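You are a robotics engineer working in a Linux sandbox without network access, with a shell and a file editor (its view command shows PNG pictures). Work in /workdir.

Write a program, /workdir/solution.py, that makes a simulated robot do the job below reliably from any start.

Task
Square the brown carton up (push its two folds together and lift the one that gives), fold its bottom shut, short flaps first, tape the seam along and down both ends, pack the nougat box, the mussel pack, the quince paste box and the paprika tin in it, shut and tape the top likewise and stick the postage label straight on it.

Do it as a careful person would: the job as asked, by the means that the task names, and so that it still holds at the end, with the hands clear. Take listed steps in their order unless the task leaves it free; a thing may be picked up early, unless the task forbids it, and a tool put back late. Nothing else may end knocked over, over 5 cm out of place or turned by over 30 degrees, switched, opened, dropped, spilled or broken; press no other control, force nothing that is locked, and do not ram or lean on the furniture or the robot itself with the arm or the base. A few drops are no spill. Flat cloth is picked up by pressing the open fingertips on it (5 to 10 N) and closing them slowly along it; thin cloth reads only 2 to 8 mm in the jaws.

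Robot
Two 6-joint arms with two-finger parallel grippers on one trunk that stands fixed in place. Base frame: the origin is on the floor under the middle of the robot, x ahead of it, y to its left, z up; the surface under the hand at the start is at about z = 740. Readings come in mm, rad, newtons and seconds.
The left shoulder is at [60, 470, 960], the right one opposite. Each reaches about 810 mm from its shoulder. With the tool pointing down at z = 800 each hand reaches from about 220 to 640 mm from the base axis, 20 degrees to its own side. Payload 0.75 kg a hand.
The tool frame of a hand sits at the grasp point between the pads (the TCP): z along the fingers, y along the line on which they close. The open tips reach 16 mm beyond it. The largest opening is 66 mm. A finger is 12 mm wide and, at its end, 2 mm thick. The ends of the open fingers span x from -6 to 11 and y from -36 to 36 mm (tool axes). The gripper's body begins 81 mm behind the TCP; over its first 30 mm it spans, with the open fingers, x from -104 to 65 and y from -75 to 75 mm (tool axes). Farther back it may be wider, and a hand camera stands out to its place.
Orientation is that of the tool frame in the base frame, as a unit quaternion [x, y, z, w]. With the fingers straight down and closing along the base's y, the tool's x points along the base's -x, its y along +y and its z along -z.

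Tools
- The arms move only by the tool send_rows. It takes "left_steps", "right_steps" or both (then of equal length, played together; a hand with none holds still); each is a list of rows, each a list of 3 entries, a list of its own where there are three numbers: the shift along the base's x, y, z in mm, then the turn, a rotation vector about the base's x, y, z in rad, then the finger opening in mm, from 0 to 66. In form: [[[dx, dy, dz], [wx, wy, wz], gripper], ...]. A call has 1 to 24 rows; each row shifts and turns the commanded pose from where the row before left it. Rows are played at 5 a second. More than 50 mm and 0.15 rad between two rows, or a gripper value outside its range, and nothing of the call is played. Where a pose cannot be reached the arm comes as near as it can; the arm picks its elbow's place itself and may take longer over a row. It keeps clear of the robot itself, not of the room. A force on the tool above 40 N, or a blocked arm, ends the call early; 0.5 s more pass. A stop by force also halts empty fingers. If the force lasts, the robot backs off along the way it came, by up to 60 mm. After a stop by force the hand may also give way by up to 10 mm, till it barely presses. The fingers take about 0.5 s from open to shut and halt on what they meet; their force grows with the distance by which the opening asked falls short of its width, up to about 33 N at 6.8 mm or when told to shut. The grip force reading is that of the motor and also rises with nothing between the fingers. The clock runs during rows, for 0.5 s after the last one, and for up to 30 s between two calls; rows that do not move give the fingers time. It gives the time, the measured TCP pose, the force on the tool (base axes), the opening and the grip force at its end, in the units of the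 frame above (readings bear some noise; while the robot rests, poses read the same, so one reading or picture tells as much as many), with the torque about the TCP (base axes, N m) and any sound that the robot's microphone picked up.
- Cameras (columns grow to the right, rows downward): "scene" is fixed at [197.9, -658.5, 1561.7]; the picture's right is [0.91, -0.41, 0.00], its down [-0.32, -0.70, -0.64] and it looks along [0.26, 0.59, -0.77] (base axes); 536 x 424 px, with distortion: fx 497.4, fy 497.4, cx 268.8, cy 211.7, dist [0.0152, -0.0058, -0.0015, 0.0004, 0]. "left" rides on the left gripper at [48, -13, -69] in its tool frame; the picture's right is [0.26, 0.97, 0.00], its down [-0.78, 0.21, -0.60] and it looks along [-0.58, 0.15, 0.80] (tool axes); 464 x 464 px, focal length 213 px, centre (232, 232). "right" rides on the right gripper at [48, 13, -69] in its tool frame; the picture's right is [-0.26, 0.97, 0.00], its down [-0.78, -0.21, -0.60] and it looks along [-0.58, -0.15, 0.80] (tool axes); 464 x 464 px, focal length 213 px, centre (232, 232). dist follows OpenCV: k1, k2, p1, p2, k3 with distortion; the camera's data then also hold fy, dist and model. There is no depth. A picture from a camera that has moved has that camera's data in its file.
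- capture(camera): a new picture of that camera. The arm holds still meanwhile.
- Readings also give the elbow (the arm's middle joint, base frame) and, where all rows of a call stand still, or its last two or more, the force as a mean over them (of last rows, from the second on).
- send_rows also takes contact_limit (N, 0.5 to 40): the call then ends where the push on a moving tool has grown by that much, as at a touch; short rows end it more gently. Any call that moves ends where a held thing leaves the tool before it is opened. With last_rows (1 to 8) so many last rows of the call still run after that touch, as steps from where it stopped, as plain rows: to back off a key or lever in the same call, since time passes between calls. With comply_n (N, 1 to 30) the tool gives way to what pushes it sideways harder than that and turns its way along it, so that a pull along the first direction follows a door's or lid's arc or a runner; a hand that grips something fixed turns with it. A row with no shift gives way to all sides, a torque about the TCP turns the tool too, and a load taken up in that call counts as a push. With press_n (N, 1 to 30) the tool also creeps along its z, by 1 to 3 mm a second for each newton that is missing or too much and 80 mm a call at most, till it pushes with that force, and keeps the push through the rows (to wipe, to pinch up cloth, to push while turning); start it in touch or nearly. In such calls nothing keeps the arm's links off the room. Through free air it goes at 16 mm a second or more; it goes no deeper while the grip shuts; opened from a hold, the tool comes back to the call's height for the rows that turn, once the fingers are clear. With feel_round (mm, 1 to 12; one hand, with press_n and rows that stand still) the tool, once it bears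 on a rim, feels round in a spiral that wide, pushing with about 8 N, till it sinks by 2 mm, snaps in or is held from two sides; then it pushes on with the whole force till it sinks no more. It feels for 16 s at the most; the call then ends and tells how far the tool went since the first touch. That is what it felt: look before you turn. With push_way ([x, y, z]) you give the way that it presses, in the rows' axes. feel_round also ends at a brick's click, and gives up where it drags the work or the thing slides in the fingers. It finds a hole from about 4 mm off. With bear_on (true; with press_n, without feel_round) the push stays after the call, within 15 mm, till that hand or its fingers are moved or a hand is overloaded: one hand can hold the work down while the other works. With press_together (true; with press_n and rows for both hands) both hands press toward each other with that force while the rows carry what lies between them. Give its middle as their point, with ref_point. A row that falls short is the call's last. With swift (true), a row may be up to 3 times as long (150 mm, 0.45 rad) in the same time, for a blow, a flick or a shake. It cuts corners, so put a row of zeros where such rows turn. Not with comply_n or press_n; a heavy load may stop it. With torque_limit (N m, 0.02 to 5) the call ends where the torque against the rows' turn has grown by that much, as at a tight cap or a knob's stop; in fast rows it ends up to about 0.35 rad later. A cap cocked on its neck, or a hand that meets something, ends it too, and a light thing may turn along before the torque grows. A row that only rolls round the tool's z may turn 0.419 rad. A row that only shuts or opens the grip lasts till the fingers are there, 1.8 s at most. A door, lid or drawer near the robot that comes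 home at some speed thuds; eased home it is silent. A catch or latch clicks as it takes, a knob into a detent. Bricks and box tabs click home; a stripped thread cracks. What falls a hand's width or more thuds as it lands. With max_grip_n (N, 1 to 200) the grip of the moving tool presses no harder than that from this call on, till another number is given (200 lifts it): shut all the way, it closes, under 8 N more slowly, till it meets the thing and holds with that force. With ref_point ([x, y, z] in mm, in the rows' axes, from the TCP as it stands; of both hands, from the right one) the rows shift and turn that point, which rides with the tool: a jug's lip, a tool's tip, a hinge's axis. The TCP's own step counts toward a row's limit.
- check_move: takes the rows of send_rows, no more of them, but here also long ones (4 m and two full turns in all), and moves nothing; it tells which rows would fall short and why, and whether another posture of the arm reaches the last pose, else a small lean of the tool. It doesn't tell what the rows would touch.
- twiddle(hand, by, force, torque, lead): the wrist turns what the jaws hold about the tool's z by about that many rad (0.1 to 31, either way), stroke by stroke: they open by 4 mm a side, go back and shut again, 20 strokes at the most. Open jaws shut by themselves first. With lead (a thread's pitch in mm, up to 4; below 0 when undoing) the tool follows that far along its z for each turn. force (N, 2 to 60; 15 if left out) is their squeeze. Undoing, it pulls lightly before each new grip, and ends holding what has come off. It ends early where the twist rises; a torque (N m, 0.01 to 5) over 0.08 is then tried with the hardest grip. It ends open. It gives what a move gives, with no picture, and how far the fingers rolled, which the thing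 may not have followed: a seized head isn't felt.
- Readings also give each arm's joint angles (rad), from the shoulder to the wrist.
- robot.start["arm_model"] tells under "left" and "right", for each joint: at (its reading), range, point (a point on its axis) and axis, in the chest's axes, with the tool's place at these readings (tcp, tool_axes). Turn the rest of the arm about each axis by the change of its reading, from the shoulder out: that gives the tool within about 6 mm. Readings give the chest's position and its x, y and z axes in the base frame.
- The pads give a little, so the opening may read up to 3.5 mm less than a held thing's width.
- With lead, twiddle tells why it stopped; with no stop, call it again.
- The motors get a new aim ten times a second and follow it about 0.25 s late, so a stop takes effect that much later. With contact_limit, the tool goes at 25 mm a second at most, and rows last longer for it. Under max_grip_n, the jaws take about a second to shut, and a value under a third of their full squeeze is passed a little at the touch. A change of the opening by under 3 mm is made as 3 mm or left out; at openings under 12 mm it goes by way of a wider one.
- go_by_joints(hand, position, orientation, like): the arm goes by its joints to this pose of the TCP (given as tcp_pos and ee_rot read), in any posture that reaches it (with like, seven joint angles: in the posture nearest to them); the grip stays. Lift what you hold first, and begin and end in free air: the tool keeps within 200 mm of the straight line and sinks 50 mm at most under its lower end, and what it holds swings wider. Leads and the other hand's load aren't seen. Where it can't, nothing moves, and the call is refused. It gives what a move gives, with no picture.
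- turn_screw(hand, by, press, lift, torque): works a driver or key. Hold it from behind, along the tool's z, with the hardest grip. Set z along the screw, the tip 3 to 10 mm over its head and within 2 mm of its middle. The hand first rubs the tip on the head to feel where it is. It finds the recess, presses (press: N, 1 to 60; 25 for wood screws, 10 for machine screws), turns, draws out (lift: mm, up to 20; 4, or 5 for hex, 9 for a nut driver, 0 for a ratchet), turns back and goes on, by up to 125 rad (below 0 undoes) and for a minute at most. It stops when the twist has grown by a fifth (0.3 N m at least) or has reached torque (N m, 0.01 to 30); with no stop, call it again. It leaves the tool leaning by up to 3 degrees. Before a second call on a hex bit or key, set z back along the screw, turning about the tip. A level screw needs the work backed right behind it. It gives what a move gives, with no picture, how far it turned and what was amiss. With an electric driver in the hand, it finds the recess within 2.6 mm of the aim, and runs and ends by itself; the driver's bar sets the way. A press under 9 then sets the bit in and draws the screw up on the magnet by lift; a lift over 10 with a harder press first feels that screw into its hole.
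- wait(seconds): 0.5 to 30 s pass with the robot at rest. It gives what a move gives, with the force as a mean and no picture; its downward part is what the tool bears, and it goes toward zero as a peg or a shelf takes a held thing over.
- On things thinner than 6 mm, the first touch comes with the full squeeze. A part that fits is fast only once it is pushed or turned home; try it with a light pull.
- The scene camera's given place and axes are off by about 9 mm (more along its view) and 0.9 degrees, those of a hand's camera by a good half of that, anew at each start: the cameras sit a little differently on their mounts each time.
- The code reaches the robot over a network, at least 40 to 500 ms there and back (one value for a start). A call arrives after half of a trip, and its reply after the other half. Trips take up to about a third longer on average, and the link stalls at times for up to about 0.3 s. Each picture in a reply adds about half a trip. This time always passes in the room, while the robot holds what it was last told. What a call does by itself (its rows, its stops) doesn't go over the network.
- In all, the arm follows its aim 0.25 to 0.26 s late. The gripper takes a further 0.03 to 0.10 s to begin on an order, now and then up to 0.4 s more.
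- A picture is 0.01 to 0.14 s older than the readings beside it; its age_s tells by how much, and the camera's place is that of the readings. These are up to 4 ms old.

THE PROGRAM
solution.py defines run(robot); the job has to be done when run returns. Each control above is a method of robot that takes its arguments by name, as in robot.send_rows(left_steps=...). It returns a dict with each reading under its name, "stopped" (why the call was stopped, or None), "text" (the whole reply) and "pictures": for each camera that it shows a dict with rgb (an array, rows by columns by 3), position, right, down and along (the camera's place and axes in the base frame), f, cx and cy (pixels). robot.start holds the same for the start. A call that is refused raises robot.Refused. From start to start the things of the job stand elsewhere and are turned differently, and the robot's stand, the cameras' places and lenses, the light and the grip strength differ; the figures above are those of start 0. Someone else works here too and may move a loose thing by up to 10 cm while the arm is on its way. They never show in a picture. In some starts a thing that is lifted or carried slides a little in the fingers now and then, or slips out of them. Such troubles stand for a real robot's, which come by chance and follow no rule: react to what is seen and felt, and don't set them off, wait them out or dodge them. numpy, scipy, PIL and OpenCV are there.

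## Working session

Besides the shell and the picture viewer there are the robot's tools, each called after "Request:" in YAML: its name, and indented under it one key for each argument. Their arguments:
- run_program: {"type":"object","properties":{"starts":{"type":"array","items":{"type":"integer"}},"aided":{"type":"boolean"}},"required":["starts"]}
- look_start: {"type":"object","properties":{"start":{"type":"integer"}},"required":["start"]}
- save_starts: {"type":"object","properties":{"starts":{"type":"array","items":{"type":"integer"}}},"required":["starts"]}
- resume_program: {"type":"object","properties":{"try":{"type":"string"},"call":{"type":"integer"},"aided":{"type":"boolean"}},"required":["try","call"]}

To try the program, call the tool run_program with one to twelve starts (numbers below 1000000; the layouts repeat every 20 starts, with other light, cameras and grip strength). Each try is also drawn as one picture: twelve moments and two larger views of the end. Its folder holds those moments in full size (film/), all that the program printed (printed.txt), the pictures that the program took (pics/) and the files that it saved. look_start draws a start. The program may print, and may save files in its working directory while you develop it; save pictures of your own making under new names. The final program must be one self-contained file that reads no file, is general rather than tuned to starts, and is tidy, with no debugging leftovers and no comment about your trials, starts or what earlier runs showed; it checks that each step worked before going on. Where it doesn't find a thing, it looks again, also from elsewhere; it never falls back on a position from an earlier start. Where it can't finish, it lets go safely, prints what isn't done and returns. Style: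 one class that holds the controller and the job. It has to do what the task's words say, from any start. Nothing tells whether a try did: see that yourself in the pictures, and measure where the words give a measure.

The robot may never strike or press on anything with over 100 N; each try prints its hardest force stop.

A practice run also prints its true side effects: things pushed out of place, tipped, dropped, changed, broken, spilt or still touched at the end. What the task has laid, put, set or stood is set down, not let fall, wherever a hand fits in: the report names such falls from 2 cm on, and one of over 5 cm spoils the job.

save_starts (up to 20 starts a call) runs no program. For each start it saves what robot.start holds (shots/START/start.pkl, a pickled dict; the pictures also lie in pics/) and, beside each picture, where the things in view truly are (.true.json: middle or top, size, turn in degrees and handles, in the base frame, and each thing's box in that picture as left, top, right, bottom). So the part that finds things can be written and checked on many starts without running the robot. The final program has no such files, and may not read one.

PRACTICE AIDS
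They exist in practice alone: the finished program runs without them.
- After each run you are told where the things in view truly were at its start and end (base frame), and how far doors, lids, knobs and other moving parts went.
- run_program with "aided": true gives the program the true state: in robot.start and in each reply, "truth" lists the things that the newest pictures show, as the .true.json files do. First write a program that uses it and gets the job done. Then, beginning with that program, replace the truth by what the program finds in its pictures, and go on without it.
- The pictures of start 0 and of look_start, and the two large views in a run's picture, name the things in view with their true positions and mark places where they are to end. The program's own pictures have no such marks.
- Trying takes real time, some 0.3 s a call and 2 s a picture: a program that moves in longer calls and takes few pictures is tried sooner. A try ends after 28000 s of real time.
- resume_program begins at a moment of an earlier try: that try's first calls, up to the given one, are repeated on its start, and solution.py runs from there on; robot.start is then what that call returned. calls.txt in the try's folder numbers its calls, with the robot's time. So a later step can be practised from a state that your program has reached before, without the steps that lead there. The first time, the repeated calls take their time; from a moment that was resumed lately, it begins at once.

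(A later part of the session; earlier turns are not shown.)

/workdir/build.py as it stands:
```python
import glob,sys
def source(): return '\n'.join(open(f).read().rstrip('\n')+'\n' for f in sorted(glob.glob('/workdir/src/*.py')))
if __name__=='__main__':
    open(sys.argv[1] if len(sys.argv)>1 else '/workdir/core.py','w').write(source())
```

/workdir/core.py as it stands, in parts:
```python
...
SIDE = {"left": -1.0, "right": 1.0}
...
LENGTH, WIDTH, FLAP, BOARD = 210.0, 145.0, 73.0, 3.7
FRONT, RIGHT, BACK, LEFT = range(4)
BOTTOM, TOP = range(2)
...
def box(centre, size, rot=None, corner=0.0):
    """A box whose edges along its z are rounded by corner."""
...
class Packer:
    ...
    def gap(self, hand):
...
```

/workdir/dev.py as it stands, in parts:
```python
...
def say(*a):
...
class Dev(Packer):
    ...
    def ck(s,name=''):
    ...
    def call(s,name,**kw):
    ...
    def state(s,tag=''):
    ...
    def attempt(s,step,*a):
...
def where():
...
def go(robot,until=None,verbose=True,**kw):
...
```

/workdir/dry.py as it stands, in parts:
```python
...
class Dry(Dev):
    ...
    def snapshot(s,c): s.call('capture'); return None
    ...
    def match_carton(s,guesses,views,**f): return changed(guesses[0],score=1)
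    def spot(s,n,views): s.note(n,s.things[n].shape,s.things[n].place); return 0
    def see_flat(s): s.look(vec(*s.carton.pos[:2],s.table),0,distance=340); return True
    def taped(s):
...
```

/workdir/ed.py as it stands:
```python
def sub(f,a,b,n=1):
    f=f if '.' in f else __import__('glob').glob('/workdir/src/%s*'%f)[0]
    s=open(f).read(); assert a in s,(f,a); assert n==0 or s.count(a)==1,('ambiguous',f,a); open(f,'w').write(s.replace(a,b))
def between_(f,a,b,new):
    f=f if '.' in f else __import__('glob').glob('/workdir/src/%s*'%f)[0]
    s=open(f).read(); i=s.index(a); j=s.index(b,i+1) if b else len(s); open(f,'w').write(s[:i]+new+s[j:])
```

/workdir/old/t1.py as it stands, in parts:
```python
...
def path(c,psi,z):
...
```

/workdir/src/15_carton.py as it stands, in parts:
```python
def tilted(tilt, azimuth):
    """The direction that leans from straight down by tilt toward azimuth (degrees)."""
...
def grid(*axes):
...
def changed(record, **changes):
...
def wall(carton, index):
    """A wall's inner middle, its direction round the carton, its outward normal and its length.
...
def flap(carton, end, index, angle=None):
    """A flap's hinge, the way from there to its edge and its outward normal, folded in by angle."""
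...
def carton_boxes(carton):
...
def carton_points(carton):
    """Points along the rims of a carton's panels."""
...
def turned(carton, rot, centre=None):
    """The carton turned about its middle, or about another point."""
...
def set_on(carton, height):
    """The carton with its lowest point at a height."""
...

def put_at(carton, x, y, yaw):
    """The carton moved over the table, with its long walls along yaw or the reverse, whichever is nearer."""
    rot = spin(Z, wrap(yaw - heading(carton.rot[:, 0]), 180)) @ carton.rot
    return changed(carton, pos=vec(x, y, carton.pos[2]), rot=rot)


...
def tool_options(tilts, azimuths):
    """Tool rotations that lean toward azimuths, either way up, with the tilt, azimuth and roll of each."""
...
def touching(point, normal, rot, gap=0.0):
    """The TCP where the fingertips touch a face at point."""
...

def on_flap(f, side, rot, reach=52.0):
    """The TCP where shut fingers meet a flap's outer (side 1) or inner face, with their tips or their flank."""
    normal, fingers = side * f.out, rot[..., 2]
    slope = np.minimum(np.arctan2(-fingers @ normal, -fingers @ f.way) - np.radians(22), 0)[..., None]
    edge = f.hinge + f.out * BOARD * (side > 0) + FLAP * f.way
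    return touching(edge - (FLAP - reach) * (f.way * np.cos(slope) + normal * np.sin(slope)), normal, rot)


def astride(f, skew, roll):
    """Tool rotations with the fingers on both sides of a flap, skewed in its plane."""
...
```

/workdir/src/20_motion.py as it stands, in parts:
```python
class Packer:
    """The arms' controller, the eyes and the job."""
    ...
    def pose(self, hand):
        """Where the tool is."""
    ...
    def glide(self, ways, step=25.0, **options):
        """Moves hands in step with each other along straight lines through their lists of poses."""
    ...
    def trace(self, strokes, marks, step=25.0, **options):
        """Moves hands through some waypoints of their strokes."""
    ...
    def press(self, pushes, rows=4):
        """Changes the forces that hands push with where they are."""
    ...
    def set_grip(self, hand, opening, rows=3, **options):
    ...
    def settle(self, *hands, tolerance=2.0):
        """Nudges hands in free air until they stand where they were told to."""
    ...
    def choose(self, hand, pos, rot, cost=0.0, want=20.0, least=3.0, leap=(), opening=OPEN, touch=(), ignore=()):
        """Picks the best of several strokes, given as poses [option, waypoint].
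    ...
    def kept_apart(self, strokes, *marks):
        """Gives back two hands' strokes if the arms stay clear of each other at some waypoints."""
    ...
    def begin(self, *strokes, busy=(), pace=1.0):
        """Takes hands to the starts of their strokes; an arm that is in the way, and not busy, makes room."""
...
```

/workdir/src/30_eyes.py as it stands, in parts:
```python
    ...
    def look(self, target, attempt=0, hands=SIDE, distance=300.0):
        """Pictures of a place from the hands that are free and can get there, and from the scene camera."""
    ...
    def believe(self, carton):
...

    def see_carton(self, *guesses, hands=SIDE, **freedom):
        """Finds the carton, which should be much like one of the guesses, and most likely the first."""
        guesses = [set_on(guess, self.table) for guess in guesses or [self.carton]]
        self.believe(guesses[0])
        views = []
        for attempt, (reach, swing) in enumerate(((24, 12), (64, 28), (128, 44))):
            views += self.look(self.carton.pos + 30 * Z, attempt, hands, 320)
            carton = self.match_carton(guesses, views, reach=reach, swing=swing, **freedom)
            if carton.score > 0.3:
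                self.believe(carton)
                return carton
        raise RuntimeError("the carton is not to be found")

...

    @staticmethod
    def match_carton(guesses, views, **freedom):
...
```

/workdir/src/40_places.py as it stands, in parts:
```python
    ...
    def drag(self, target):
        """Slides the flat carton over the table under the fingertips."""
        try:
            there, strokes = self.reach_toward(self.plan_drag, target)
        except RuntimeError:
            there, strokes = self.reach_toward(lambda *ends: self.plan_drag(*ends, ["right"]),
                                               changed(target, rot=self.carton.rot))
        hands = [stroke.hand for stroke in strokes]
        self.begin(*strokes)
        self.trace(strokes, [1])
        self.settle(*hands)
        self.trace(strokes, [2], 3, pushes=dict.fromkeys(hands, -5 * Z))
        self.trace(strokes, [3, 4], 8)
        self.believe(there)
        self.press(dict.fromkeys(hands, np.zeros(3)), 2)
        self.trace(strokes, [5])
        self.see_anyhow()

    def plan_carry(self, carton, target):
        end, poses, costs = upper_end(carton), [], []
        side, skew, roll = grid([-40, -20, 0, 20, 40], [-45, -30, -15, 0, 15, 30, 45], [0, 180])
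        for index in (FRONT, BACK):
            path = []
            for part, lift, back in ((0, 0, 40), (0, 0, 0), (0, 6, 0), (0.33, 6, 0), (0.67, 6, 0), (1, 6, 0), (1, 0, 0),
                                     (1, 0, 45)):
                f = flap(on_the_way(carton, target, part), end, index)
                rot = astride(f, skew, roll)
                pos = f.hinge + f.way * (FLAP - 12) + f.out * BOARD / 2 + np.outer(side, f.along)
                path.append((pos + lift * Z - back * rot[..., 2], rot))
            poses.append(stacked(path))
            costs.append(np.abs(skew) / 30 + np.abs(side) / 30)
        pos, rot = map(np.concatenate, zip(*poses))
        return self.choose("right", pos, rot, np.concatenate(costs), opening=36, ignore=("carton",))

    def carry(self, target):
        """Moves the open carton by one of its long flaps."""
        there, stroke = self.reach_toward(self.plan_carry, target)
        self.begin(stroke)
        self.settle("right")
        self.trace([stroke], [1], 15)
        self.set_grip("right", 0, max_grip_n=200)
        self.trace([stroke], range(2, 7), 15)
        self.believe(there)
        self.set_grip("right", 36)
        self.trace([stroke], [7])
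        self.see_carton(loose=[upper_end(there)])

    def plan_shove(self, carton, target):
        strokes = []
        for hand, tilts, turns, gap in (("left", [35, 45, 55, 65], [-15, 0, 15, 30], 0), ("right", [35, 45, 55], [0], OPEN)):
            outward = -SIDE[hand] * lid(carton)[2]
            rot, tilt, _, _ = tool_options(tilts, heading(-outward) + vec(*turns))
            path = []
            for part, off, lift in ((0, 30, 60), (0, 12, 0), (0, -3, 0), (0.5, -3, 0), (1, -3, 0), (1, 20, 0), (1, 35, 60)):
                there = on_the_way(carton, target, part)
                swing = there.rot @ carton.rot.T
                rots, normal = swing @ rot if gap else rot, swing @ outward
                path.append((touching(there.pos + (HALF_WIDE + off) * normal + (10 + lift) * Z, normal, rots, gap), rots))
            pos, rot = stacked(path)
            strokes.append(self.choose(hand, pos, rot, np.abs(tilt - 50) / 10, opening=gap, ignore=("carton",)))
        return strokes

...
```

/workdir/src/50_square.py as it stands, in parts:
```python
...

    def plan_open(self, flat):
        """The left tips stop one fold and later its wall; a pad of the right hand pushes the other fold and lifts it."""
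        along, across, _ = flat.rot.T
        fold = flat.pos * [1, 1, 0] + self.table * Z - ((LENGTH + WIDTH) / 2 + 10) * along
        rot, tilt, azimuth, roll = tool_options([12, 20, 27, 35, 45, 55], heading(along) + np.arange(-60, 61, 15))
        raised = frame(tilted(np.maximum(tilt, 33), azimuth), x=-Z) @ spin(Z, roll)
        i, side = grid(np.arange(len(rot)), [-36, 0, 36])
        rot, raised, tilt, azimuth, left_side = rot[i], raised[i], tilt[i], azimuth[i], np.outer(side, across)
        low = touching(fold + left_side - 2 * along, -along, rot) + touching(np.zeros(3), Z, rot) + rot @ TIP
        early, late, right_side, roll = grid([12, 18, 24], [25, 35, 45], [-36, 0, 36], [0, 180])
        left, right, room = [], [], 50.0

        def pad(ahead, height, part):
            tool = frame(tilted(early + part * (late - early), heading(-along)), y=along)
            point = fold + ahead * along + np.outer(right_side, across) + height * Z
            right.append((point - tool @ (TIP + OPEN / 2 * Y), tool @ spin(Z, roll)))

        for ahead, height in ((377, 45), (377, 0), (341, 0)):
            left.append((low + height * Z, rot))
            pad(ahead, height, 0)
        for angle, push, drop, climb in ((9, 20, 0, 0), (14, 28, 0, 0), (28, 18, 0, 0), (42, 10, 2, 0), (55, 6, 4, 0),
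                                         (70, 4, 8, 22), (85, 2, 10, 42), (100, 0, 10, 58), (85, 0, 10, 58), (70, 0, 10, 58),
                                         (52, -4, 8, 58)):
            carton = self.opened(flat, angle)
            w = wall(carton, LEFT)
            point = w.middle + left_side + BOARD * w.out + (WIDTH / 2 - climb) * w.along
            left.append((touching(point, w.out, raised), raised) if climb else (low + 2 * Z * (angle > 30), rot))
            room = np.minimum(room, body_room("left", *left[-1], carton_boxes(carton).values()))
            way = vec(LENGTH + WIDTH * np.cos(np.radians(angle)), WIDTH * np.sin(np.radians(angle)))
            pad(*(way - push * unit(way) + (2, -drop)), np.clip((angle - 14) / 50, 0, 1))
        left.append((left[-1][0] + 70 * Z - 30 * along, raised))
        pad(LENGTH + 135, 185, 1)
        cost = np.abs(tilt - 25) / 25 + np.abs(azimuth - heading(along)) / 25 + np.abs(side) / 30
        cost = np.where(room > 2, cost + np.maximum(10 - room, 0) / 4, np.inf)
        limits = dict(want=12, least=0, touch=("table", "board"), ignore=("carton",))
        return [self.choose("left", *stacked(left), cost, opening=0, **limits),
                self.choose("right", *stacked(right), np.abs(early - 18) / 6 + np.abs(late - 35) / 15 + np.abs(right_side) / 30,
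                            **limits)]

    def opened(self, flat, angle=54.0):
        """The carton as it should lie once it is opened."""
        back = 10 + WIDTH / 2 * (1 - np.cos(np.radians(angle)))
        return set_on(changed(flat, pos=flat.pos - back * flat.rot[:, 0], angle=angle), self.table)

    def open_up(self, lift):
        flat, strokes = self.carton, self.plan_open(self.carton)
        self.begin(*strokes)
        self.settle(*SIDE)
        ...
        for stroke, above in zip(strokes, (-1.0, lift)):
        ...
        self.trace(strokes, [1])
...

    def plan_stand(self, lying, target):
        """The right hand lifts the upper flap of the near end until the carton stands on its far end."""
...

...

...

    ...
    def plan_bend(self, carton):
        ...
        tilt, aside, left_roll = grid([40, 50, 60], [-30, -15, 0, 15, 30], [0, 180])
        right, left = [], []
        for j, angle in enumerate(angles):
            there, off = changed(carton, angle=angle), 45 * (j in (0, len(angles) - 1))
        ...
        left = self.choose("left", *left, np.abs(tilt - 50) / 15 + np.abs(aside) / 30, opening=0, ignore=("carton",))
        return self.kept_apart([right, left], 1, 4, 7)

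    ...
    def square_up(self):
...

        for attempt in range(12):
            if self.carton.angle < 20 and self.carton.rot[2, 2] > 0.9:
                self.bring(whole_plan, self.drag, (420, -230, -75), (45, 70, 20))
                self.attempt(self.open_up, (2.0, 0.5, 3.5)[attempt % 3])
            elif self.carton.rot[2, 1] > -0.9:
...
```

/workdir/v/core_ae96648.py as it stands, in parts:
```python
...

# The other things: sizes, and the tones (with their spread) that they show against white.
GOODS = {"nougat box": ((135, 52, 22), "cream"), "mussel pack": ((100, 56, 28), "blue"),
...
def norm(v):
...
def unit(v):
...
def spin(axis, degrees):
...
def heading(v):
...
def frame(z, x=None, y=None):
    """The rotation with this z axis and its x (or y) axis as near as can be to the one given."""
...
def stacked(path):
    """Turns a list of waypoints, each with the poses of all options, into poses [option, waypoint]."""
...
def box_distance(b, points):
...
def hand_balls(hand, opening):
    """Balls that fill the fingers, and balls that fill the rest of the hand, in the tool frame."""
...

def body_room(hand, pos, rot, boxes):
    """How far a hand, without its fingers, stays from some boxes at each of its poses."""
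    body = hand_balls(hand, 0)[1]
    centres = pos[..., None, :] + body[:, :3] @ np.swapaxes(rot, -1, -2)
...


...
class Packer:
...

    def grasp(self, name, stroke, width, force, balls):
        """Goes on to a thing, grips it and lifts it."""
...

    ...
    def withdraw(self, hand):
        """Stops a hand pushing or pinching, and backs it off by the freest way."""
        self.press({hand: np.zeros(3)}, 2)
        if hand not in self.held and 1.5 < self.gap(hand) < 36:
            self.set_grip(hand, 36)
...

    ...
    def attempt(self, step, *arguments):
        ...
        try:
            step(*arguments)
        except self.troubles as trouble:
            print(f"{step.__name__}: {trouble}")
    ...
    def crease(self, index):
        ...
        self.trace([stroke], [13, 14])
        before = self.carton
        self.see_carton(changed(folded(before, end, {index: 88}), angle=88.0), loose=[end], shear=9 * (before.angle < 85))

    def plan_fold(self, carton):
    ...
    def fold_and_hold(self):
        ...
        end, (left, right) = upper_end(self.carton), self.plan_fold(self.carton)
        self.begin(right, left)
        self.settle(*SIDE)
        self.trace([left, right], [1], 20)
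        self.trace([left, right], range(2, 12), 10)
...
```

```bash
cd /workdir
python3 - <<'E'
from ed import *
between_('50','    def plan_open','    def opened','''    def plan_open(self, flat):
        """The left tips stop one fold and later its wall; a tip of the right hand pushes the other fold and lifts it."""
        along, across, _ = flat.rot.T
        fold = flat.pos * [1, 1, 0] + self.table * Z - ((LENGTH + WIDTH) / 2 + 10) * along
        rot, tilt, azimuth, roll = tool_options([14, 20, 24, 28, 33, 40, 48], heading(along) + np.arange(-60, 61, 15))
        raised = frame(tilted(np.maximum(tilt, 33), azimuth), x=-Z) @ spin(Z, roll)
        i, side = grid(np.arange(len(rot)), [-36, 0, 36])
        rot, raised, tilt, azimuth, left_side = rot[i], raised[i], tilt[i], azimuth[i], np.outer(side, across)
        low = touching(fold + left_side, -along, rot) + touching(np.zeros(3), Z, rot) + rot @ TIP
        early, late, right_side, roll = grid([12, 18, 24], [25, 35, 45], [-36, 0, 36], [0, 180])
        left, right, room = [], [], 50.0

        def pad(ahead, height, part):
            tool = frame(tilted(early + part * (late - early), heading(-along)), y=along)
            point = fold + ahead * along + np.outer(right_side, across) + height * Z
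            right.append((point - tool @ (TIP + OPEN / 2 * Y), tool @ spin(Z, roll)))

        for ahead, height in ((377, 45), (377, 0), (352, 0)):
            left.append((low + height * Z, rot))
            pad(ahead, height, 0)
        for angle, push, climb in ((13, 3, 0), (35, 3, 0), (55, 6, 0), (70, 6, 22), (85, 6, 42), (100, 6, 58), (85, 3, 58),
                                   (70, 0, 58), (52, -4, 58)):
            carton = self.opened(flat, angle)
            w = wall(carton, LEFT)
            point = w.middle + left_side + BOARD * w.out + (WIDTH / 2 - climb) * w.along
            left.append((touching(point, w.out, raised), raised) if climb else (low, rot))
            room = np.minimum(room, body_room("left", *left[-1], carton_boxes(carton).values()))
            way = vec(LENGTH + WIDTH * np.cos(np.radians(angle)), WIDTH * np.sin(np.radians(angle)))
            pad(*(way - push * unit(way) - (0, 5)), np.clip((angle - 14) / 50, 0, 1))
        left.append((left[-1][0] + 70 * Z - 30 * along, raised))
        pad(LENGTH + 135, 185, 1)
        cost = 2 * off_hinge(rot, along) + np.abs(azimuth - heading(along)) / 40 + np.abs(side) / 30
        cost = np.where(room > 2, cost + np.maximum(10 - room, 0) / 4, np.inf)
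        limits = dict(want=12, least=0, touch=("table", "board"), ignore=("carton",))
        return [self.choose("left", *stacked(left), cost, opening=0, **limits),
                self.choose("right", *stacked(right), np.abs(early - 18) / 6 + np.abs(late - 35) / 15 + np.abs(right_side) / 30,
                            **limits)]

''')
between_('50','    def open_up','    def plan_stand','''    def buckle(self, strokes, along):
        """Squeezes the folds together and lifts one; tells whether the carton gave. If not, the hands go back."""
        def squeeze(force):
            return {hand: -force * SIDE[hand] * along for hand in SIDE}

        def span():
            return norm(self.tip("left") - self.pose("right")[0] - self.pose("right")[1] @ self.point["right"])

        self.trace(strokes, [2], 4)
        self.press(squeeze(6))
        flat = span()
        self.trace(strokes, [3], 6, pushes=squeeze(12))
        self.press(squeeze(21), 6)
        self.trace(strokes, [4], 7, pushes=squeeze(5))
        say('     span',flat,span())
        if span() < flat - 8:
            return True
        self.trace(strokes, [2], 10, pushes=squeeze(0))
        return False

    def open_up(self):
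        flat, strokes = self.carton, self.plan_open(self.carton)
        (left, right), along = strokes, flat.rot[:, 0]
        self.begin(*strokes)
        self.settle(*SIDE)
        self.point["right"] = TIP + OPEN / 2 * Y * np.sign(along @ right.rot[1] @ Y)
        self.glide({s.hand: [(s.pos[1] + 10 * Z, s.rot[1]), (s.pos[1] - 6 * Z, s.rot[1])] for s in strokes}, 7)
        for stroke in strokes:
            stroke.pos[:, 2] += self.pose(stroke.hand)[0][2] - stroke.pos[1, 2]
        for higher in (8.5, -2, 4, -5.5):
            right.pos[:, 2] += higher
            self.trace(strokes, [1])
            self.settle("right", tolerance=0.8)
            if self.buckle(strokes, along):
                break
        else:
            self.trace(strokes, [1, 0])
            raise RuntimeError("the carton did not open")
        self.trace(strokes, [5], 7, pushes=dict.fromkeys(SIDE, np.zeros(3)))
        for j in range(6,9):
            self.trace(strokes, [j], 7); self.state()
        self.call("wait", seconds=3)
        for j in range(9,12):
            self.trace(strokes, [j], 7); self.state()
        self.believe(self.opened(flat))
        self.trace(strokes, [12])
        self.point["right"] = TIP
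        self.see_carton(shear=30)

''')
sub('15','def on_flap','''def off_hinge(rot, along):
    """How much leverage (mm) is lost where shut fingers that stand on the table stop a flat fold off its hinge."""
    back = np.arange(0, 16.0, 0.5)[:, None]
    edges = np.vstack([(6 * x, 2 * y, 0) + back * (0.344 * x, 0.4 * y, -1) for x in (-1, 1) for y in (-1, 1)])
    height = rot[:, 2] @ edges.T
    height = height - height.min(-1, keepdims=True) - BOARD
    front = np.argmax(np.where(height < BOARD, (along @ rot) @ edges.T + 0.08 * height, -np.inf), -1)
    height = height[np.arange(len(rot)), front]
    return np.maximum(0.6 * height, -0.4 * height)


def on_flap''')
sub('50','''self.attempt(self.open_up, (2.0, 0.5, 3.5)[attempt % 3])''','self.attempt(self.open_up)')
sub('50','for attempt in range(12):','for _ in range(12):')
E
cat > solution.py <<'E'
exec(open('/workdir/dev.py').read())
def run(robot):
    t0=robot.start['t']
    def pre(s): s.done=['looking over the table']
    go(robot,until=lambda s,n:s.now['t']>t0+60)
E
export OMP_NUM_THREADS=1 OPENBLAS_NUM_THREADS=1
python3 - <<'E'
exec(open('/workdir/dev.py').read())
rot,t,a,r=tool_options([14,20,24,28,33,40,48],np.arange(0,61,15))
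print(off_hinge(rot,X)[::2].reshape(7,-1))
E
grep CK runs/085*/log.txt | grep open_up
```

```text
[[2.05 2.05 2.05 2.05 2.05]
 [2.15 2.15 2.15 2.15 2.15]
 [0.71 1.97 1.97 1.97 1.97]
 [1.16 2.1  2.1  2.1  2.1 ]
 [1.7  1.7  2.01 2.01 2.01]
 [1.48 1.48 1.48 1.48 1.48]
 [1.48 1.48 1.48 1.48 1.48]]
runs/085_start13/log.txt:CK open_up 2.0 call 81 t 198
runs/085_start13/log.txt:CK open_up 0.5 call 156 t 350
runs/085_start13/log.txt:CK open_up 3.5 call 254 t 543
runs/085_start14/log.txt:CK open_up 2.0 call 81 t 221
runs/085_start14/log.txt:CK open_up 0.5 call 121 t 316
runs/085_start14/log.txt:CK open_up 3.5 call 216 t 541
runs/085_start4/log.txt:CK open_up 2.0 call 55 t 160
runs/085_start4/log.txt:CK open_up 0.5 call 108 t 288
runs/085_start4/log.txt:CK open_up 3.5 call 161 t 414
runs/085_start6/log.txt:CK open_up 2.0 call 56 t 149
runs/085_start6/log.txt:CK open_up 0.5 call 96 t 248
runs/085_start6/log.txt:CK open_up 3.5 call 151 t 366
runs/085_start6/log.txt:CK open_up 2.0 call 204 t 482
```

```bash
cd /workdir; python3 - <<'E'
from ed import *
between_('15','def off_hinge','def on_flap','')
between_('50','        rot, tilt, azimuth, roll = tool_options([14','        low = touching','''        tilt, aside, side, roll = grid([21, 25, 29], np.arange(-40, 41, 10), [-36, -18, 0, 18, 36], [0, 180])
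        rot, raised = (frame(np.outer(np.tan(np.radians(lean)), along) + np.outer(np.tan(np.radians(aside)), across) - Z,
                             x=along) @ spin(Z, roll) for lean in (tilt, tilt * 0 + 33))
        left_side = np.outer(side, across)
''')
sub('50','2 * off_hinge(rot, along) + np.abs(azimuth - heading(along)) / 40 + np.abs(side) / 30','np.abs(tilt - 25) / 4 + np.abs(aside) / 15 + np.abs(side) / 30')
E
cat > solution.py <<'E'
exec(open('/workdir/dev.py').read())
def run(robot):
    t0=robot.start['t']
    def until(s,n): return s.now['t']>t0+60
    d=Dev(robot); d.verbose=True
    try: d.attempt(d.open_up)
    except Exception: say(traceback.format_exc())
    d.ck('end')
E
```

```text
(no output)
```

Request:
resume_program:
  try: "085_start6"
  call: 56
  aided: true

```text
start 6: the program ran to its end; ended at 197 s after 33 calls; force stops 0; side effects: none; picture: runs/086_start6/film.png
truly, at the start (base frame, mm): brown carton middle [431.0, -128.0, 742.0], turned -90.0 degrees; nougat box middle [572.0, 200.0, 759.0], turned 87.0 degrees; brown carton inside top [388.0, -128.0, 816.0], turned -90.0 degrees; mussel pack middle [486.0, 193.0, 762.0], turned 82.0 degrees; quince paste box middle [398.0, 326.0, 766.0], turned 81.0 degrees; paprika tin middle [518.0, 315.0, 781.0], turned 91.0 degrees; postage label middle [372.0, 203.0, 823.0], turned 85.0 degrees; label feeder middle [346.0, 206.0, 785.0], turned 85.0 degrees; brown carton left bottom flap middle [349.0, -95.0, 748.0], turned to 0.0 degrees (shut 90.0, open 0.0); brown carton front bottom flap middle [345.0, -128.0, 742.0], turned to 0.0 degrees (shut 90.0, open 0.0); brown carton left wall middle [431.0, -95.0, 748.0], turned to 2.0 degrees (shut 90.0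, open 0.0); parcel board middle [451.0, 246.0, 744.0], turned 85.0 degrees; brown carton left top flap middle [512.0, -95.0, 748.0], turned to 0.0 degrees (shut 90.0, open 0.0); brown carton back bottom flap middle [346.0, -273.0, 751.0], turned to 0.0 degrees (shut 90.0, open 0.0); brown carton front top flap middle [516.0, -128.0, 742.0], turned to 0.0 degrees (shut 90.0, open 0.0); brown carton back wall middle [431.0, -273.0, 751.0], turned to 178.0 degrees (shut 90.0, open 0.0)
truly, at the end (base frame, mm): brown carton middle [438.0, -109.0, 742.0], turned -96.0 degrees; nougat box middle [572.0, 200.0, 759.0], turned 87.0 degrees; brown carton inside top [396.0, -105.0, 816.0], turned -96.0 degrees; mussel pack middle [486.0, 193.0, 762.0], turned 82.0 degrees; quince paste box middle [398.0, 326.0, 766.0], turned 81.0 degrees; paprika tin middle [518.0, 315.0, 781.0], turned 91.0 degrees; postage label middle [372.0, 203.0, 823.0], turned 85.0 degrees; brown carton back bottom flap middle [342.0, -202.0, 848.0], turned to 0.1 degrees (shut 90.0, open 0.0); brown carton back wall middle [427.0, -211.0, 848.0], turned to 134.9 degrees (shut 90.0, open 0.0); brown carton left bottom flap middle [363.0, -46.0, 796.0], turned to 0.0 degrees (shut 90.0, open 0.0); brown carton right bottom flap middle [340.0, -257.0, 794.0], turned to -0.0 degrees (shut 90.0, open 0.0); brown carton back top flap middle [512.0, -220.0, 848.0], turned to 0.1 degrees (shut 90.0, open 0.0); brown carton right wall middle [421.0, -266.0, 794.0], turned to 45.1 degrees (shut 90.0, open 0.0); brown carton left wall middle [444.0, -54.0, 796.0], turned to 45.1 degrees (shut 90.0, open 0.0); brown carton right top flap middle [502.0, -274.0, 794.0], turned to 0.0 degrees (shut 90.0, open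 0.0); brown carton left top flap middle [524.0, -63.0, 796.0], turned to 0.0 degrees (shut 90.0, open 0.0)
truly, parts that move: brown carton left bottom flap turns from 90 (shut) to 0 (open) degrees: 0 at the start, 0 to 0 on the way, 0 at the end; brown carton front bottom flap turns from 90 (shut) to 0 (open) degrees: 0 at the start, 0 to 1.4 on the way, 1.3 at the end; brown carton left wall turns from 90 (shut) to 0 (open) degrees: 2 at the start, 2 to 96.8 on the way, 45.1 at the end; brown carton left top flap turns from 90 (shut) to 0 (open) degrees: 0 at the start, 0 to 0 on the way, 0 at the end; brown carton back bottom flap turns from 90 (shut) to 0 (open) degrees: 0 at the start, 0 to 0.1 on the way, 0.1 at the end; brown carton front top flap turns from 90 (shut) to 0 (open) degrees: 0 at the start, 0 to 0.1 on the way, 0.1 at the end; brown carton back wall turns from 90 (shut) to 0 (open) degrees: 178 at the start, 83.2 to 178 on the way, 134.9 at the end; brown carton back top flap turns from 90 (shut) to 0 (open) degrees: 0 at the start, 0 to 0.1 on the way, 0.1 at the end
```

```bash
cd /workdir; cut -c1-190 runs/086_start6/log.txt
```

```text
loaded /workdir/runs/085_start6/ck_148.60.pkl
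CK open_up  call 57 t 150
    [62] open_up:1643 l 434 -0 760 e 2 -3 8 F -12 13 12 gap 0.0 | r 401 -359 767 e 1 1 6 F -4 -5 27
    [63] open_up:1648 l 433 2 760 e 1 -1 0 F 12 -12 -6 gap 0.0 | r 400 -360 776 e -0 0 0 F 8 0 -6
    [64] buckle:1625 l 432 2 760 e -0 -0 0 F 8 -9 -7 gap 0.0 | r 400 -336 774 e 1 -1 -1 F -7 -2 6
    [65] buckle:1626 l 430 2 761 e -2 -1 1 F 2 2 -5 gap 0.0 | r 399 -333 774 e -0 2 -1 F -6 -6 2
    [66] buckle:1628 l 431 1 762 e -2 -1 2 F 6 4 -5 gap 0.0 | r 400 -332 802 e -0 -1 -0 F -2 -10 -8
    [67] buckle:1629 l 433 1 762 e 1 -2 2 F 4 14 -5 gap 0.0 | r 399 -330 804 e -1 2 1 F -2 -16 -5
    [68] buckle:1630 l 433 2 762 e 0 -1 2 F 9 -4 -6 gap 0.0 | r 399 -313 855 e -0 -1 -1 F -1 -3 -7
     span 356.2300901274873 342.11970457665956
    [69] open_up:1655 l 433 6 761 e 1 3 1 F -1 3 -6 gap 0.0 | r 401 -281 892 e 2 -3 -0 F -0 -3 -5
    [70] open_up:1657 l 436 5 775 e 3 7 -8 F 14 -10 -10 gap 0.0 | r 399 -249 911 e 0 -3 1 F 0 -4 -4
      true c 437 -138 821 yaw -95.5 up -9 1 100 th 73 fl 0 -0 0 0 | 0 -0 0 0
    [72] open_up:1657 l 434 9 799 e 2 5 -4 F 10 -9 -6 gap 0.0 | r 402 -212 920 e 3 -3 2 F -6 -8 7
      true c 440 -117 817 yaw -95.7 up -0 0 100 th 81 fl 0 -0 0 0 | 0 0 0 0
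    [74] open_up:1657 l 435 22 812 e 3 3 -4 F 12 -10 -7 gap 0.0 | r 402 -173 922 e 4 -1 6 F -5 -7 7
      true c 440 -97 818 yaw -95.7 up -0 3 100 th 96 fl 0 -0 0 0 | 0 0 0 0
    [77] open_up:1660 l 434 5 817 e 2 2 -1 F -11 11 2 gap 0.0 | r 400 -215 920 e 1 -3 1 F 10 4 -1
      true c 439 -116 816 yaw -95.8 up 0 1 100 th 80 fl 1 -0 0 0 | 0 0 0 0
    [79] open_up:1660 l 433 -13 816 e 1 1 -1 F -11 12 2 gap 0.0 | r 399 -252 912 e -0 -0 -1 F 9 4 -3
      true c 437 -147 800 yaw -94.6 up 5 4 100 th 46 fl 1 -0 0 0 | 0 0 0 0
    [81] open_up:1660 l 434 -32 809 e 1 0 0 F -12 12 3 gap 0.0 | r 399 -295 888 e -0 -2 -3 F -3 -1 2
      true c 436 -151 798 yaw -95.8 up 3 0 100 th 45 fl 1 -0 0 0 | 0 0 0 0
    [83] open_up:1662 l 434 -1 876 e 1 1 -3 F 11 -12 -5 gap 0.0 | r 401 -337 967 e 1 -0 0 F -1 2 -6
   [88] fit 0.50 c 436 -156 796 yaw -95.9 up 0 0 100 th 46 fl 0 0 0 0 | 0 0 0 0 (lrs, 1 s)
         true    c 436 -156 796 yaw -95.7 up 0 0 100 th 45 fl 1 -0 0 0 | 0 0 0 0  err -0 -0 0 -0.1
CK end call 89 t 197
```

```bash
cd /workdir; python3 - <<'E'
from ed import *
sub('50',"        say('     span',flat,span())\n","")
between_('50',"        for j in range(6,9):","        self.believe(self.opened(flat))","""        self.trace(strokes, range(6, 9), 7)
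        self.call("wait", seconds=3)
        self.trace(strokes, range(9, 12), 7)
""")
sub('50','''            return norm(self.tip("left") - self.pose("right")[0] - self.pose("right")[1] @ self.point["right"])''','''            return norm(self.tip("left") - self.tip("right"))''')
sub('35','''        self.press({hand: np.zeros(3)}, 2)
        if hand not in self.held and''','''        if self.push[hand].any():
            self.press({hand: np.zeros(3)}, 2)
        if hand not in self.held:
            self.point[hand] = TIP
        if hand not in self.held and''')
E
cat > solution.py <<'E'
exec(open('/workdir/dev.py').read())
def run(robot):
    t0=robot.start['t']
    go(robot,until=lambda s,n:s.now['t']>t0+420)
E
```

```text
(no output)
```

Request:
resume_program:
  try: "086_start6"
  call: 89
  aided: true

```text
start 6: the program ran to its end; ended at 291 s after 43 calls; force stops 0; side effects: none; picture: runs/087_start6/film.png
truly, at the start (base frame, mm): brown carton middle [431.0, -128.0, 742.0], turned -90.0 degrees; nougat box middle [572.0, 200.0, 759.0], turned 87.0 degrees; brown carton inside top [388.0, -128.0, 816.0], turned -90.0 degrees; mussel pack middle [486.0, 193.0, 762.0], turned 82.0 degrees; quince paste box middle [398.0, 326.0, 766.0], turned 81.0 degrees; paprika tin middle [518.0, 315.0, 781.0], turned 91.0 degrees; postage label middle [372.0, 203.0, 823.0], turned 85.0 degrees; label feeder middle [346.0, 206.0, 785.0], turned 85.0 degrees; brown carton left bottom flap middle [349.0, -95.0, 748.0], turned to 0.0 degrees (shut 90.0, open 0.0); brown carton front bottom flap middle [345.0, -128.0, 742.0], turned to 0.0 degrees (shut 90.0, open 0.0); brown carton left wall middle [431.0, -95.0, 748.0], turned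 to 2.0 degrees (shut 90.0, open 0.0); parcel board middle [451.0, 246.0, 744.0], turned 85.0 degrees; brown carton left top flap middle [512.0, -95.0, 748.0], turned to 0.0 degrees (shut 90.0, open 0.0); brown carton back bottom flap middle [346.0, -273.0, 751.0], turned to 0.0 degrees (shut 90.0, open 0.0); brown carton front top flap middle [516.0, -128.0, 742.0], turned to 0.0 degrees (shut 90.0, open 0.0); brown carton back wall middle [431.0, -273.0, 751.0], turned to 178.0 degrees (shut 90.0, open 0.0)
truly, at the end (base frame, mm): brown carton middle [459.0, -92.0, 742.0], turned -95.0 degrees; nougat box middle [572.0, 200.0, 759.0], turned 87.0 degrees; brown carton inside top [417.0, -88.0, 816.0], turned -95.0 degrees; mussel pack middle [486.0, 193.0, 762.0], turned 82.0 degrees; quince paste box middle [398.0, 326.0, 766.0], turned 81.0 degrees; paprika tin middle [518.0, 315.0, 781.0], turned 91.0 degrees; postage label middle [372.0, 203.0, 823.0], turned 85.0 degrees; red tape gun middle [459.0, -477.0, 777.0], turned 0.0 degrees; tape gun board middle [460.0, -490.0, 744.0], turned -90.0 degrees; brown carton right bottom flap middle [364.0, -243.0, 792.0], turned to 0.1 degrees (shut 90.0, open 0.0); brown carton back bottom flap middle [365.0, -190.0, 845.0], turned to -0.3 degrees (shut 90.0, open 0.0); brown carton right wall middle [445.0, -251.0, 792.0], turned to 43.1 degrees (shut 90.0, open 0.0); label feeder middle [346.0, 206.0, 785.0], turned 85.0 degrees; brown carton back wall middle [450.0, -197.0, 845.0], turned to 136.9 degrees (shut 90.0, open 0.0); parcel board middle [451.0, 246.0, 744.0], turned 85.0 degrees; brown carton right top flap middle [526.0, -257.0, 792.0], turned to 0.0 degrees (shut 90.0, open 0.0)
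truly, parts that move: brown carton left bottom flap turns from 90 (shut) to 0 (open) degrees: 0 at the start, 0 to 0 on the way, 0 at the end; brown carton front bottom flap turns from 90 (shut) to 0 (open) degrees: 0 at the start, 0 to 1.4 on the way, 1.2 at the end; brown carton left wall turns from 90 (shut) to 0 (open) degrees: 2 at the start, 2 to 96.8 on the way, 43.1 at the end; brown carton left top flap turns from 90 (shut) to 0 (open) degrees: 0 at the start, 0 to 0 on the way, 0 at the end; brown carton back bottom flap turns from 90 (shut) to 0 (open) degrees: 0 at the start, -0.3 to 0.3 on the way, -0.3 at the end; brown carton front top flap turns from 90 (shut) to 0 (open) degrees: 0 at the start, 0 to 0.2 on the way, 0.2 at the end; brown carton back wall turns from 90 (shut) to 0 (open) degrees: 178 at the start, 83.2 to 178 on the way, 136.9 at the end; brown carton right bottom flap turns from 90 (shut) to 0 (open) degrees: -0 at the start, -0 to 0.1 on the way, 0.1 at the end
stand_up: the carton is not to be found
Stopped, as the carton is not to be found. Not done: squaring the carton up, shutting and taping its bottom, turning it over, packing it, shutting and taping its top, sticking the label on.
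```

```bash
cd /workdir; cut -c1-190 runs/087_start6/log.txt; cd runs/087_start6; ls film | head -3; python3 ../../mont.py ../../v/a.png 3 0.8 $(ls film/* | sed -n '7,12p')
```

```text
loaded /workdir/runs/086_start6/ck_196.70.pkl
== squaring the carton up t 197
CK stand_up  call 90 t 198
    [92] stand_up:1700 r 320 -195 850 e 1 0 -0 F -5 -3 -8 gap 44.1
    [93] stand_up:1701 r 320 -193 850 e 0 2 0 F -5 -1 -6 gap 14.0
    [94] stand_up:1702 r 320 -193 851 e 1 3 1 F -4 -1 -6 gap 0.0
    [95] stand_up:1703 r 468 -213 972 e -0 -1 -2 F -10 1 2 gap 0.0
    [96] stand_up:1705 r 468 -213 973 e 0 -0 -1 F -3 -0 0 gap 36.0
    [97] stand_up:1706 r 465 -255 984 e 1 1 -2 F 10 2 -3 gap 36.0
    [101] travel:1097 r 354 -285 1080 e 1 -0 -1 F 2 0 2
   [103] fit 0.16 c 394 -153 862 yaw -88.9 up 0 -100 -0 th 66 fl 0 0 0 0 | 0 0 0 0 (lrs, 1 s)
         true    c 458 -140 795 yaw -94.4 up -0 -0 100 th 43 fl 1 0 -0 0 | 0 0 0 0  err -63 -12 68 5.5
   [108] fit 0.15 c 351 -227 862 yaw -91.5 up 0 -100 -0 th 23 fl 0 0 0 0 | 0 0 0 0 (lrslrs, 2 s)
         true    c 458 -140 794 yaw -94.4 up 0 0 100 th 43 fl 1 0 -0 0 | 0 0 0 0  err -107 -86 68 2.9
   [113] fit 0.19 c 290 -22 862 yaw -87.5 up 0 -100 -0 th 26 fl 0 0 0 0 | 0 0 0 0 (lrslrslrs, 11 s)
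         true    c 458 -140 795 yaw -94.4 up 0 0 100 th 43 fl 1 0 -0 0 | 0 0 0 0  err -168 119 68 6.9
  FAILED stand_up  : the carton is not to be found @ see_carton:1307 < stand_up:1707
   [118] fit 0.18 c 394 -139 862 yaw -91.5 up 0 -100 -0 th 72 fl 0 0 3 48 | 0 0 0 0 (lrs, 1 s)
         true    c 458 -140 795 yaw -94.4 up 0 0 100 th 43 fl 1 0 -0 0 | 0 0 0 0  err -64 2 68 2.9
   [123] fit 0.20 c 346 -202 862 yaw -92.7 up 0 -100 -0 th 20 fl 0 -3 -6 3 | 0 0 0 0 (lrslrs, 3 s)
         true    c 458 -140 795 yaw -94.4 up 0 0 100 th 43 fl 1 0 -0 0 | 0 0 0 0  err -112 -61 68 1.7
   [129] fit 0.26 c 288 -67 862 yaw -92.4 up 0 -100 -0 th 30 fl 0 0 0 0 | 0 0 0 0 (lrslrslrs, 11 s)
         true    c 458 -140 795 yaw -94.4 up 0 0 100 th 43 fl 1 0 -0 0 | 0 0 0 0  err -170 74 68 2.0
GAVE UP the carton is not to be found @ see_carton:1307 < see_anyhow:1316 < attempt:1415 < square_up:1754
end t 291 calls 132
00_118s.png
01_157s.png
02_165s.png
```

View /workdir/v/a.png

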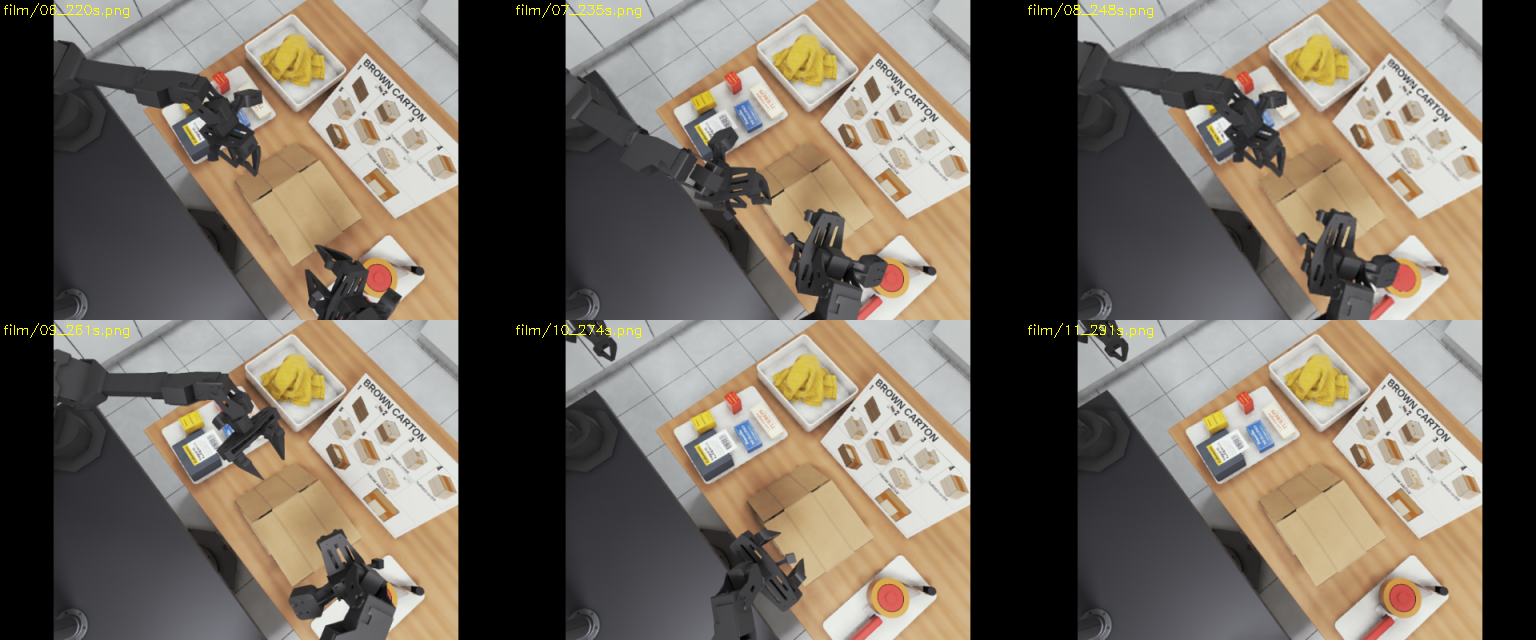

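```bash
cd /workdir; grep -h "gap [0-9]\.[0-9]" runs/03[6-9]*/log.txt runs/075*/log.txt runs/07[3489]*/log.txt | grep -o "gap [0-9]\.[0-9]" | sort | uniq -c | sort -k3 | tr '\n' ' '; grep -h "gap [0-9]\.[0-9]" runs/038*/log.txt runs/078*/log.txt | cut -c1-150 | head
```

```text
     34 gap 0.0       7 gap 2.4       1 gap 3.1 [42]  r 290 -235 845 e 2 -2 3 F -1 -2 5 gap 3.1
[44]  r 294 -215 975 e 1 1 2 F -0 2 -6 gap 2.4
[46]  r 311 -200 995 e 1 0 3 F -5 -10 -2 gap 2.4
[48]  r 398 -218 993 e 1 0 5 F -8 -9 -1 gap 2.4
[50]  r 440 -227 982 e 2 -1 6 F -10 -9 -2 gap 2.4
[579]  l 402 -91 810 e -0 -0 -0 F -9 11 5 gap 0.0 | r 335 -256 805 e 0 -1 -4 F -7 -5 5
[580]  l 403 -92 811 e 0 -1 -0 F -0 17 4 gap 0.0 | r 335 -255 804 e 1 0 -4 F -11 -11 5
[581]  l 362 -9 804 e -8 -2 -7 F 10 -2 -9 gap 0.0 | r 363 -186 808 e 6 -2 -1 F -9 -14 5
[582]  l 369 -4 806 e -1 2 -5 F 9 -9 -7 gap 0.0 | r 360 -184 807 e 3 0 -2 F 1 -1 5
[583]  l 372 18 807 e -0 2 -4 F 8 -10 -8 gap 0.0 | r 355 -207 806 e -1 0 -3 F 6 3 -8
```

```bash
cd /workdir; python3 - <<'E'
from ed import *
between_('10','\n\ndef body_room',None,'')
sub('15','def on_flap','''def crowding(hand, pos, rot, carton):
    """The cost of tool poses at which the hand, but for its fingers, comes near a carton."""
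    body = hand_balls(hand, 0)[1]
    centres = pos[..., None, :] + body[:, :3] @ np.swapaxes(rot, -1, -2)
    room = np.min([(box_distance(b, centres) - body[:, 3]).min(-1) for b in carton_boxes(carton).values()], 0)
    return np.where(room > 2, np.maximum(12 - room, 0) / 4, np.inf)


def on_flap''')
sub('50','left, right, room = [], [], 50.0','left, right, cost = [], [], 0.0')
sub('50','''room = np.minimum(room, body_room("left", *left[-1], carton_boxes(carton).values()))''','''cost = np.maximum(cost, crowding("left", *left[-1], carton))''')
sub('50','''        cost = np.abs(tilt - 25) / 4 + np.abs(aside) / 15 + np.abs(side) / 30
        cost = np.where(room > 2, cost + np.maximum(10 - room, 0) / 4, np.inf)
''','''        cost = cost + np.abs(tilt - 25) / 4 + np.abs(aside) / 15 + np.abs(side) / 30
''')
sub('50','''        pos, rot = stacked(path)
        cost = bend / 12 + np.abs(skew) / 50 + np.abs(side + 15) / 50
        return [self.choose("right", pos, rot, cost, opening=44, ignore=("carton",))]''','''        cost = crowding("right", *path[1], lying) + crowding("right", *path[-2], target)
        cost += bend / 12 + np.abs(skew) / 50 + np.abs(side + 15) / 50
        return [self.choose("right", *stacked(path), cost, opening=44, ignore=("carton",))]''')
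sub('50','''        self.begin(stroke)
        self.settle("right")
        self.trace([stroke], [1], 15)
        self.trace([stroke], [2], 5, grips={"right": 14})
        self.set_grip("right", 0, max_grip_n=200)
''','''        self.set_about(stroke)
        self.trace([stroke], [1], 15)
        self.trace([stroke], [2], 5, grips={"right": 14})
        self.pinch_flap()
''')
between_('50','        right, left = [], []\n        for j, angle in enumerate(angles)','        return self.kept_apart([right, left], 1, 4, 7)','''        right, left, right_cost, left_cost = [], [], 0.0, 0.0
        for j, angle in enumerate(angles):
            there, off = changed(carton, angle=angle), 45 * (j in (0, len(angles) - 1))
            f = flap(there, BOTTOM, BACK, 0)
            rot = astride(f, skew, roll)
            right.append((f.hinge + f.way * (FLAP - 16) + f.out * BOARD / 2 + np.outer(side, f.along)
                          - off * rot[..., 2], rot))
            f = flap(there, BOTTOM, LEFT, 0)
            rot = frame(tilted(tilt, heading(carton.rot[:, 0] - f.out) + aside), x=-Z) @ spin(Z, left_roll)
            point = f.hinge + 35 * f.way + 36 * f.along + f.out * (BOARD + 10 * (j < 2 or j > 9)) + off * (Z + 0.4 * f.out)
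            left.append((touching(point, f.out, rot), rot))
            if j in (1, 4, 7):
                right_cost = np.maximum(right_cost, crowding("right", *right[-1], there))
                left_cost = np.maximum(left_cost, crowding("left", *left[-1], there))
        right = self.choose("right", *stacked(right), right_cost + np.abs(skew - 10) / 30 + np.abs(side + 20) / 40,
                            opening=36, ignore=("carton",))
        left = self.choose("left", *stacked(left), left_cost + np.abs(tilt - 50) / 15 + np.abs(aside) / 30,
                           opening=0, ignore=("carton",))
''')
sub('50','''        self.begin(*strokes)
        self.settle(*SIDE)
        self.trace(strokes, [1], 15)
        self.set_grip("right", 0, max_grip_n=200)
''','''        self.set_about(*strokes)
        self.trace(strokes, [1], 15)
        self.pinch_flap()
''')
sub('50','''        self.begin(*strokes)
        self.settle(*SIDE)
        self.point["right"]''','''        self.set_about(*strokes)
        self.point["right"]''')
sub('40','''            costs.append(np.abs(skew) / 30 + np.abs(side) / 30)''','''            costs.append(crowding("right", *path[1], carton) + np.abs(skew) / 30 + np.abs(side) / 30)''')
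sub('40','''        self.begin(stroke)
        self.settle("right")
        self.trace([stroke], [1], 15)
        self.set_grip("right", 0, max_grip_n=200)
''','''        self.set_about(stroke)
        self.trace([stroke], [1], 15)
        self.pinch_flap()
''')
sub('40','''        self.begin(*strokes)
        self.trace(strokes, [1])''','''        self.set_about(*strokes)
        self.trace(strokes, [1])''',0)
sub('60','''        self.begin(stroke)
        self.trace([stroke], [1])
        self.settle("right")''','''        self.set_about(stroke)
        self.trace([stroke], [1])
        self.settle("right")''')
sub('60','''        self.begin(right, left)
        self.settle(*SIDE)
''','''        self.set_about(right, left)
''')
sub('60','''        self.begin(*strokes)
        self.trace(strokes, [1])''','''        self.set_about(*strokes)
        self.trace(strokes, [1])''')
sub('70','''        self.begin(*strokes)
        self.settle(*SIDE)
''','''        self.set_about(*strokes)
''')
sub('35','''    def grasp(self''','''    def set_about(self, *strokes):
        """Takes hands to the starts of strokes at the carton, and makes sure that it has stayed where it was."""
        hands = [stroke.hand for stroke in strokes]
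        self.begin(*strokes)
        self.settle(*hands)
        self.check_carton([self.snapshot(camera) for camera in hands + ["scene"]])

    def pinch_flap(self):
        self.set_grip("right", 0, max_grip_n=200)
        if not 0.8 < self.gap("right") < 8:
            self.set_grip("right", 36)
            raise RuntimeError("the flap was missed")

    def grasp(self''')
sub('35','''        try:
            step(*arguments)''','''        before = self.carton
        try:
            step(*arguments)''')
sub('35','self.see_anyhow()','self.see_anyhow(before)')
sub('40','self.see_anyhow()','self.see_anyhow(there)')
between_('30','    def see_carton','    @staticmethod','''    def see_carton(self, guess=None, hands=SIDE, **freedom):
        """Finds the carton, which should be much like the guess."""
        self.believe(set_on(guess or self.carton, self.table))
        views = []
        for attempt, (reach, swing) in enumerate(((24, 12), (64, 28))):
            views += self.look(self.carton.pos + 30 * Z, attempt, hands, 320)
            carton = self.match_carton([self.carton], views, reach=reach, swing=swing, **freedom)
            if carton.score > SURE:
                self.believe(carton)
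                return carton
        raise RuntimeError("the carton is not as it should be")

    def check_carton(self, views):
        """Raises an error if the views show the carton elsewhere than it is thought to be."""
        carton = self.match_carton([self.carton], views, reach=0, swing=0)
        if carton.score < SURE:
            other = self.match_carton([self.carton], views, reach=112, swing=20)
            carton = other if other.score > carton.score + 0.1 else carton
        if carton.score > SURE and norm(carton_points(carton) - carton_points(self.carton)).mean() > 9:
            self.believe(carton)
            raise RuntimeError("the carton has moved")

    def see_anyhow(self, before):
        """Finds the carton when it may be as it was before a step, or as it should be after it, or have fallen."""
        guesses = [self.carton] + [before] * (before is not self.carton)
        if any(guess.angle < 60 and abs(guess.rot[2, 1]) < 0.5 for guess in guesses) and self.see_flat():
            return
        guesses = [set_on(changed(guess, angle=max(guess.angle, 45.0)), self.table) for guess in guesses]
        self.world["carton somewhere"] = box(before.pos, (300, 300, 2 * (self.table + 250 - before.pos[2])))
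        views = []
        try:
            for attempt, (reach, swing) in enumerate(((40, 12), (88, 28), (128, 44))):
                views += self.look(before.pos * [1, 1, 0] + (self.table + 100) * Z, attempt, distance=360)
                carton = self.match_carton(guesses, views, reach=reach, swing=swing, loose=(BOTTOM, TOP),
                                           shear=30 * (before.angle < 80))
                if carton.score > SURE:
                    self.believe(carton)
                    return
                if not attempt:
                    guesses += [set_on(way, self.table) for way in tipped(guesses[-1])]
        finally:
            del self.world["carton somewhere"]
        raise RuntimeError("the carton is not to be found")

''')
sub('15','def put_at','''def tipped(carton):
    """The ways in which a carton may lie once it has tipped over one of its lower edges."""
    ways = []
    for way in (sign * axis for axis in carton.rot.T if abs(axis[2]) < 0.5 for sign in (1, -1)):
        reach = ((carton_points(carton) - carton.pos) @ way).max()
        edge = carton.pos * [1, 1, 0] + reach * way + carton_points(carton)[:, 2].min() * Z
        ways.append(turned(carton, spin(np.cross(Z, way), 90), edge))
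    return ways


def put_at''')
sub('00','# The other things','''SURE = 0.35  # the share of its edges that must show where the carton is taken to be

# The other things''')
sub('00','BOARD\n\nSURE','BOARD\nSURE')
sub('dry.py','    def see_flat','    def check_carton(s,views): pass\n    def pinch_flap(s): s.set_grip("right",0)\n    def buckle(s,*a): Packer.buckle(s,*a); return True\n    def see_flat')
E
python3 build.py && python3 -c "import core"
```

```text
(no output)
```

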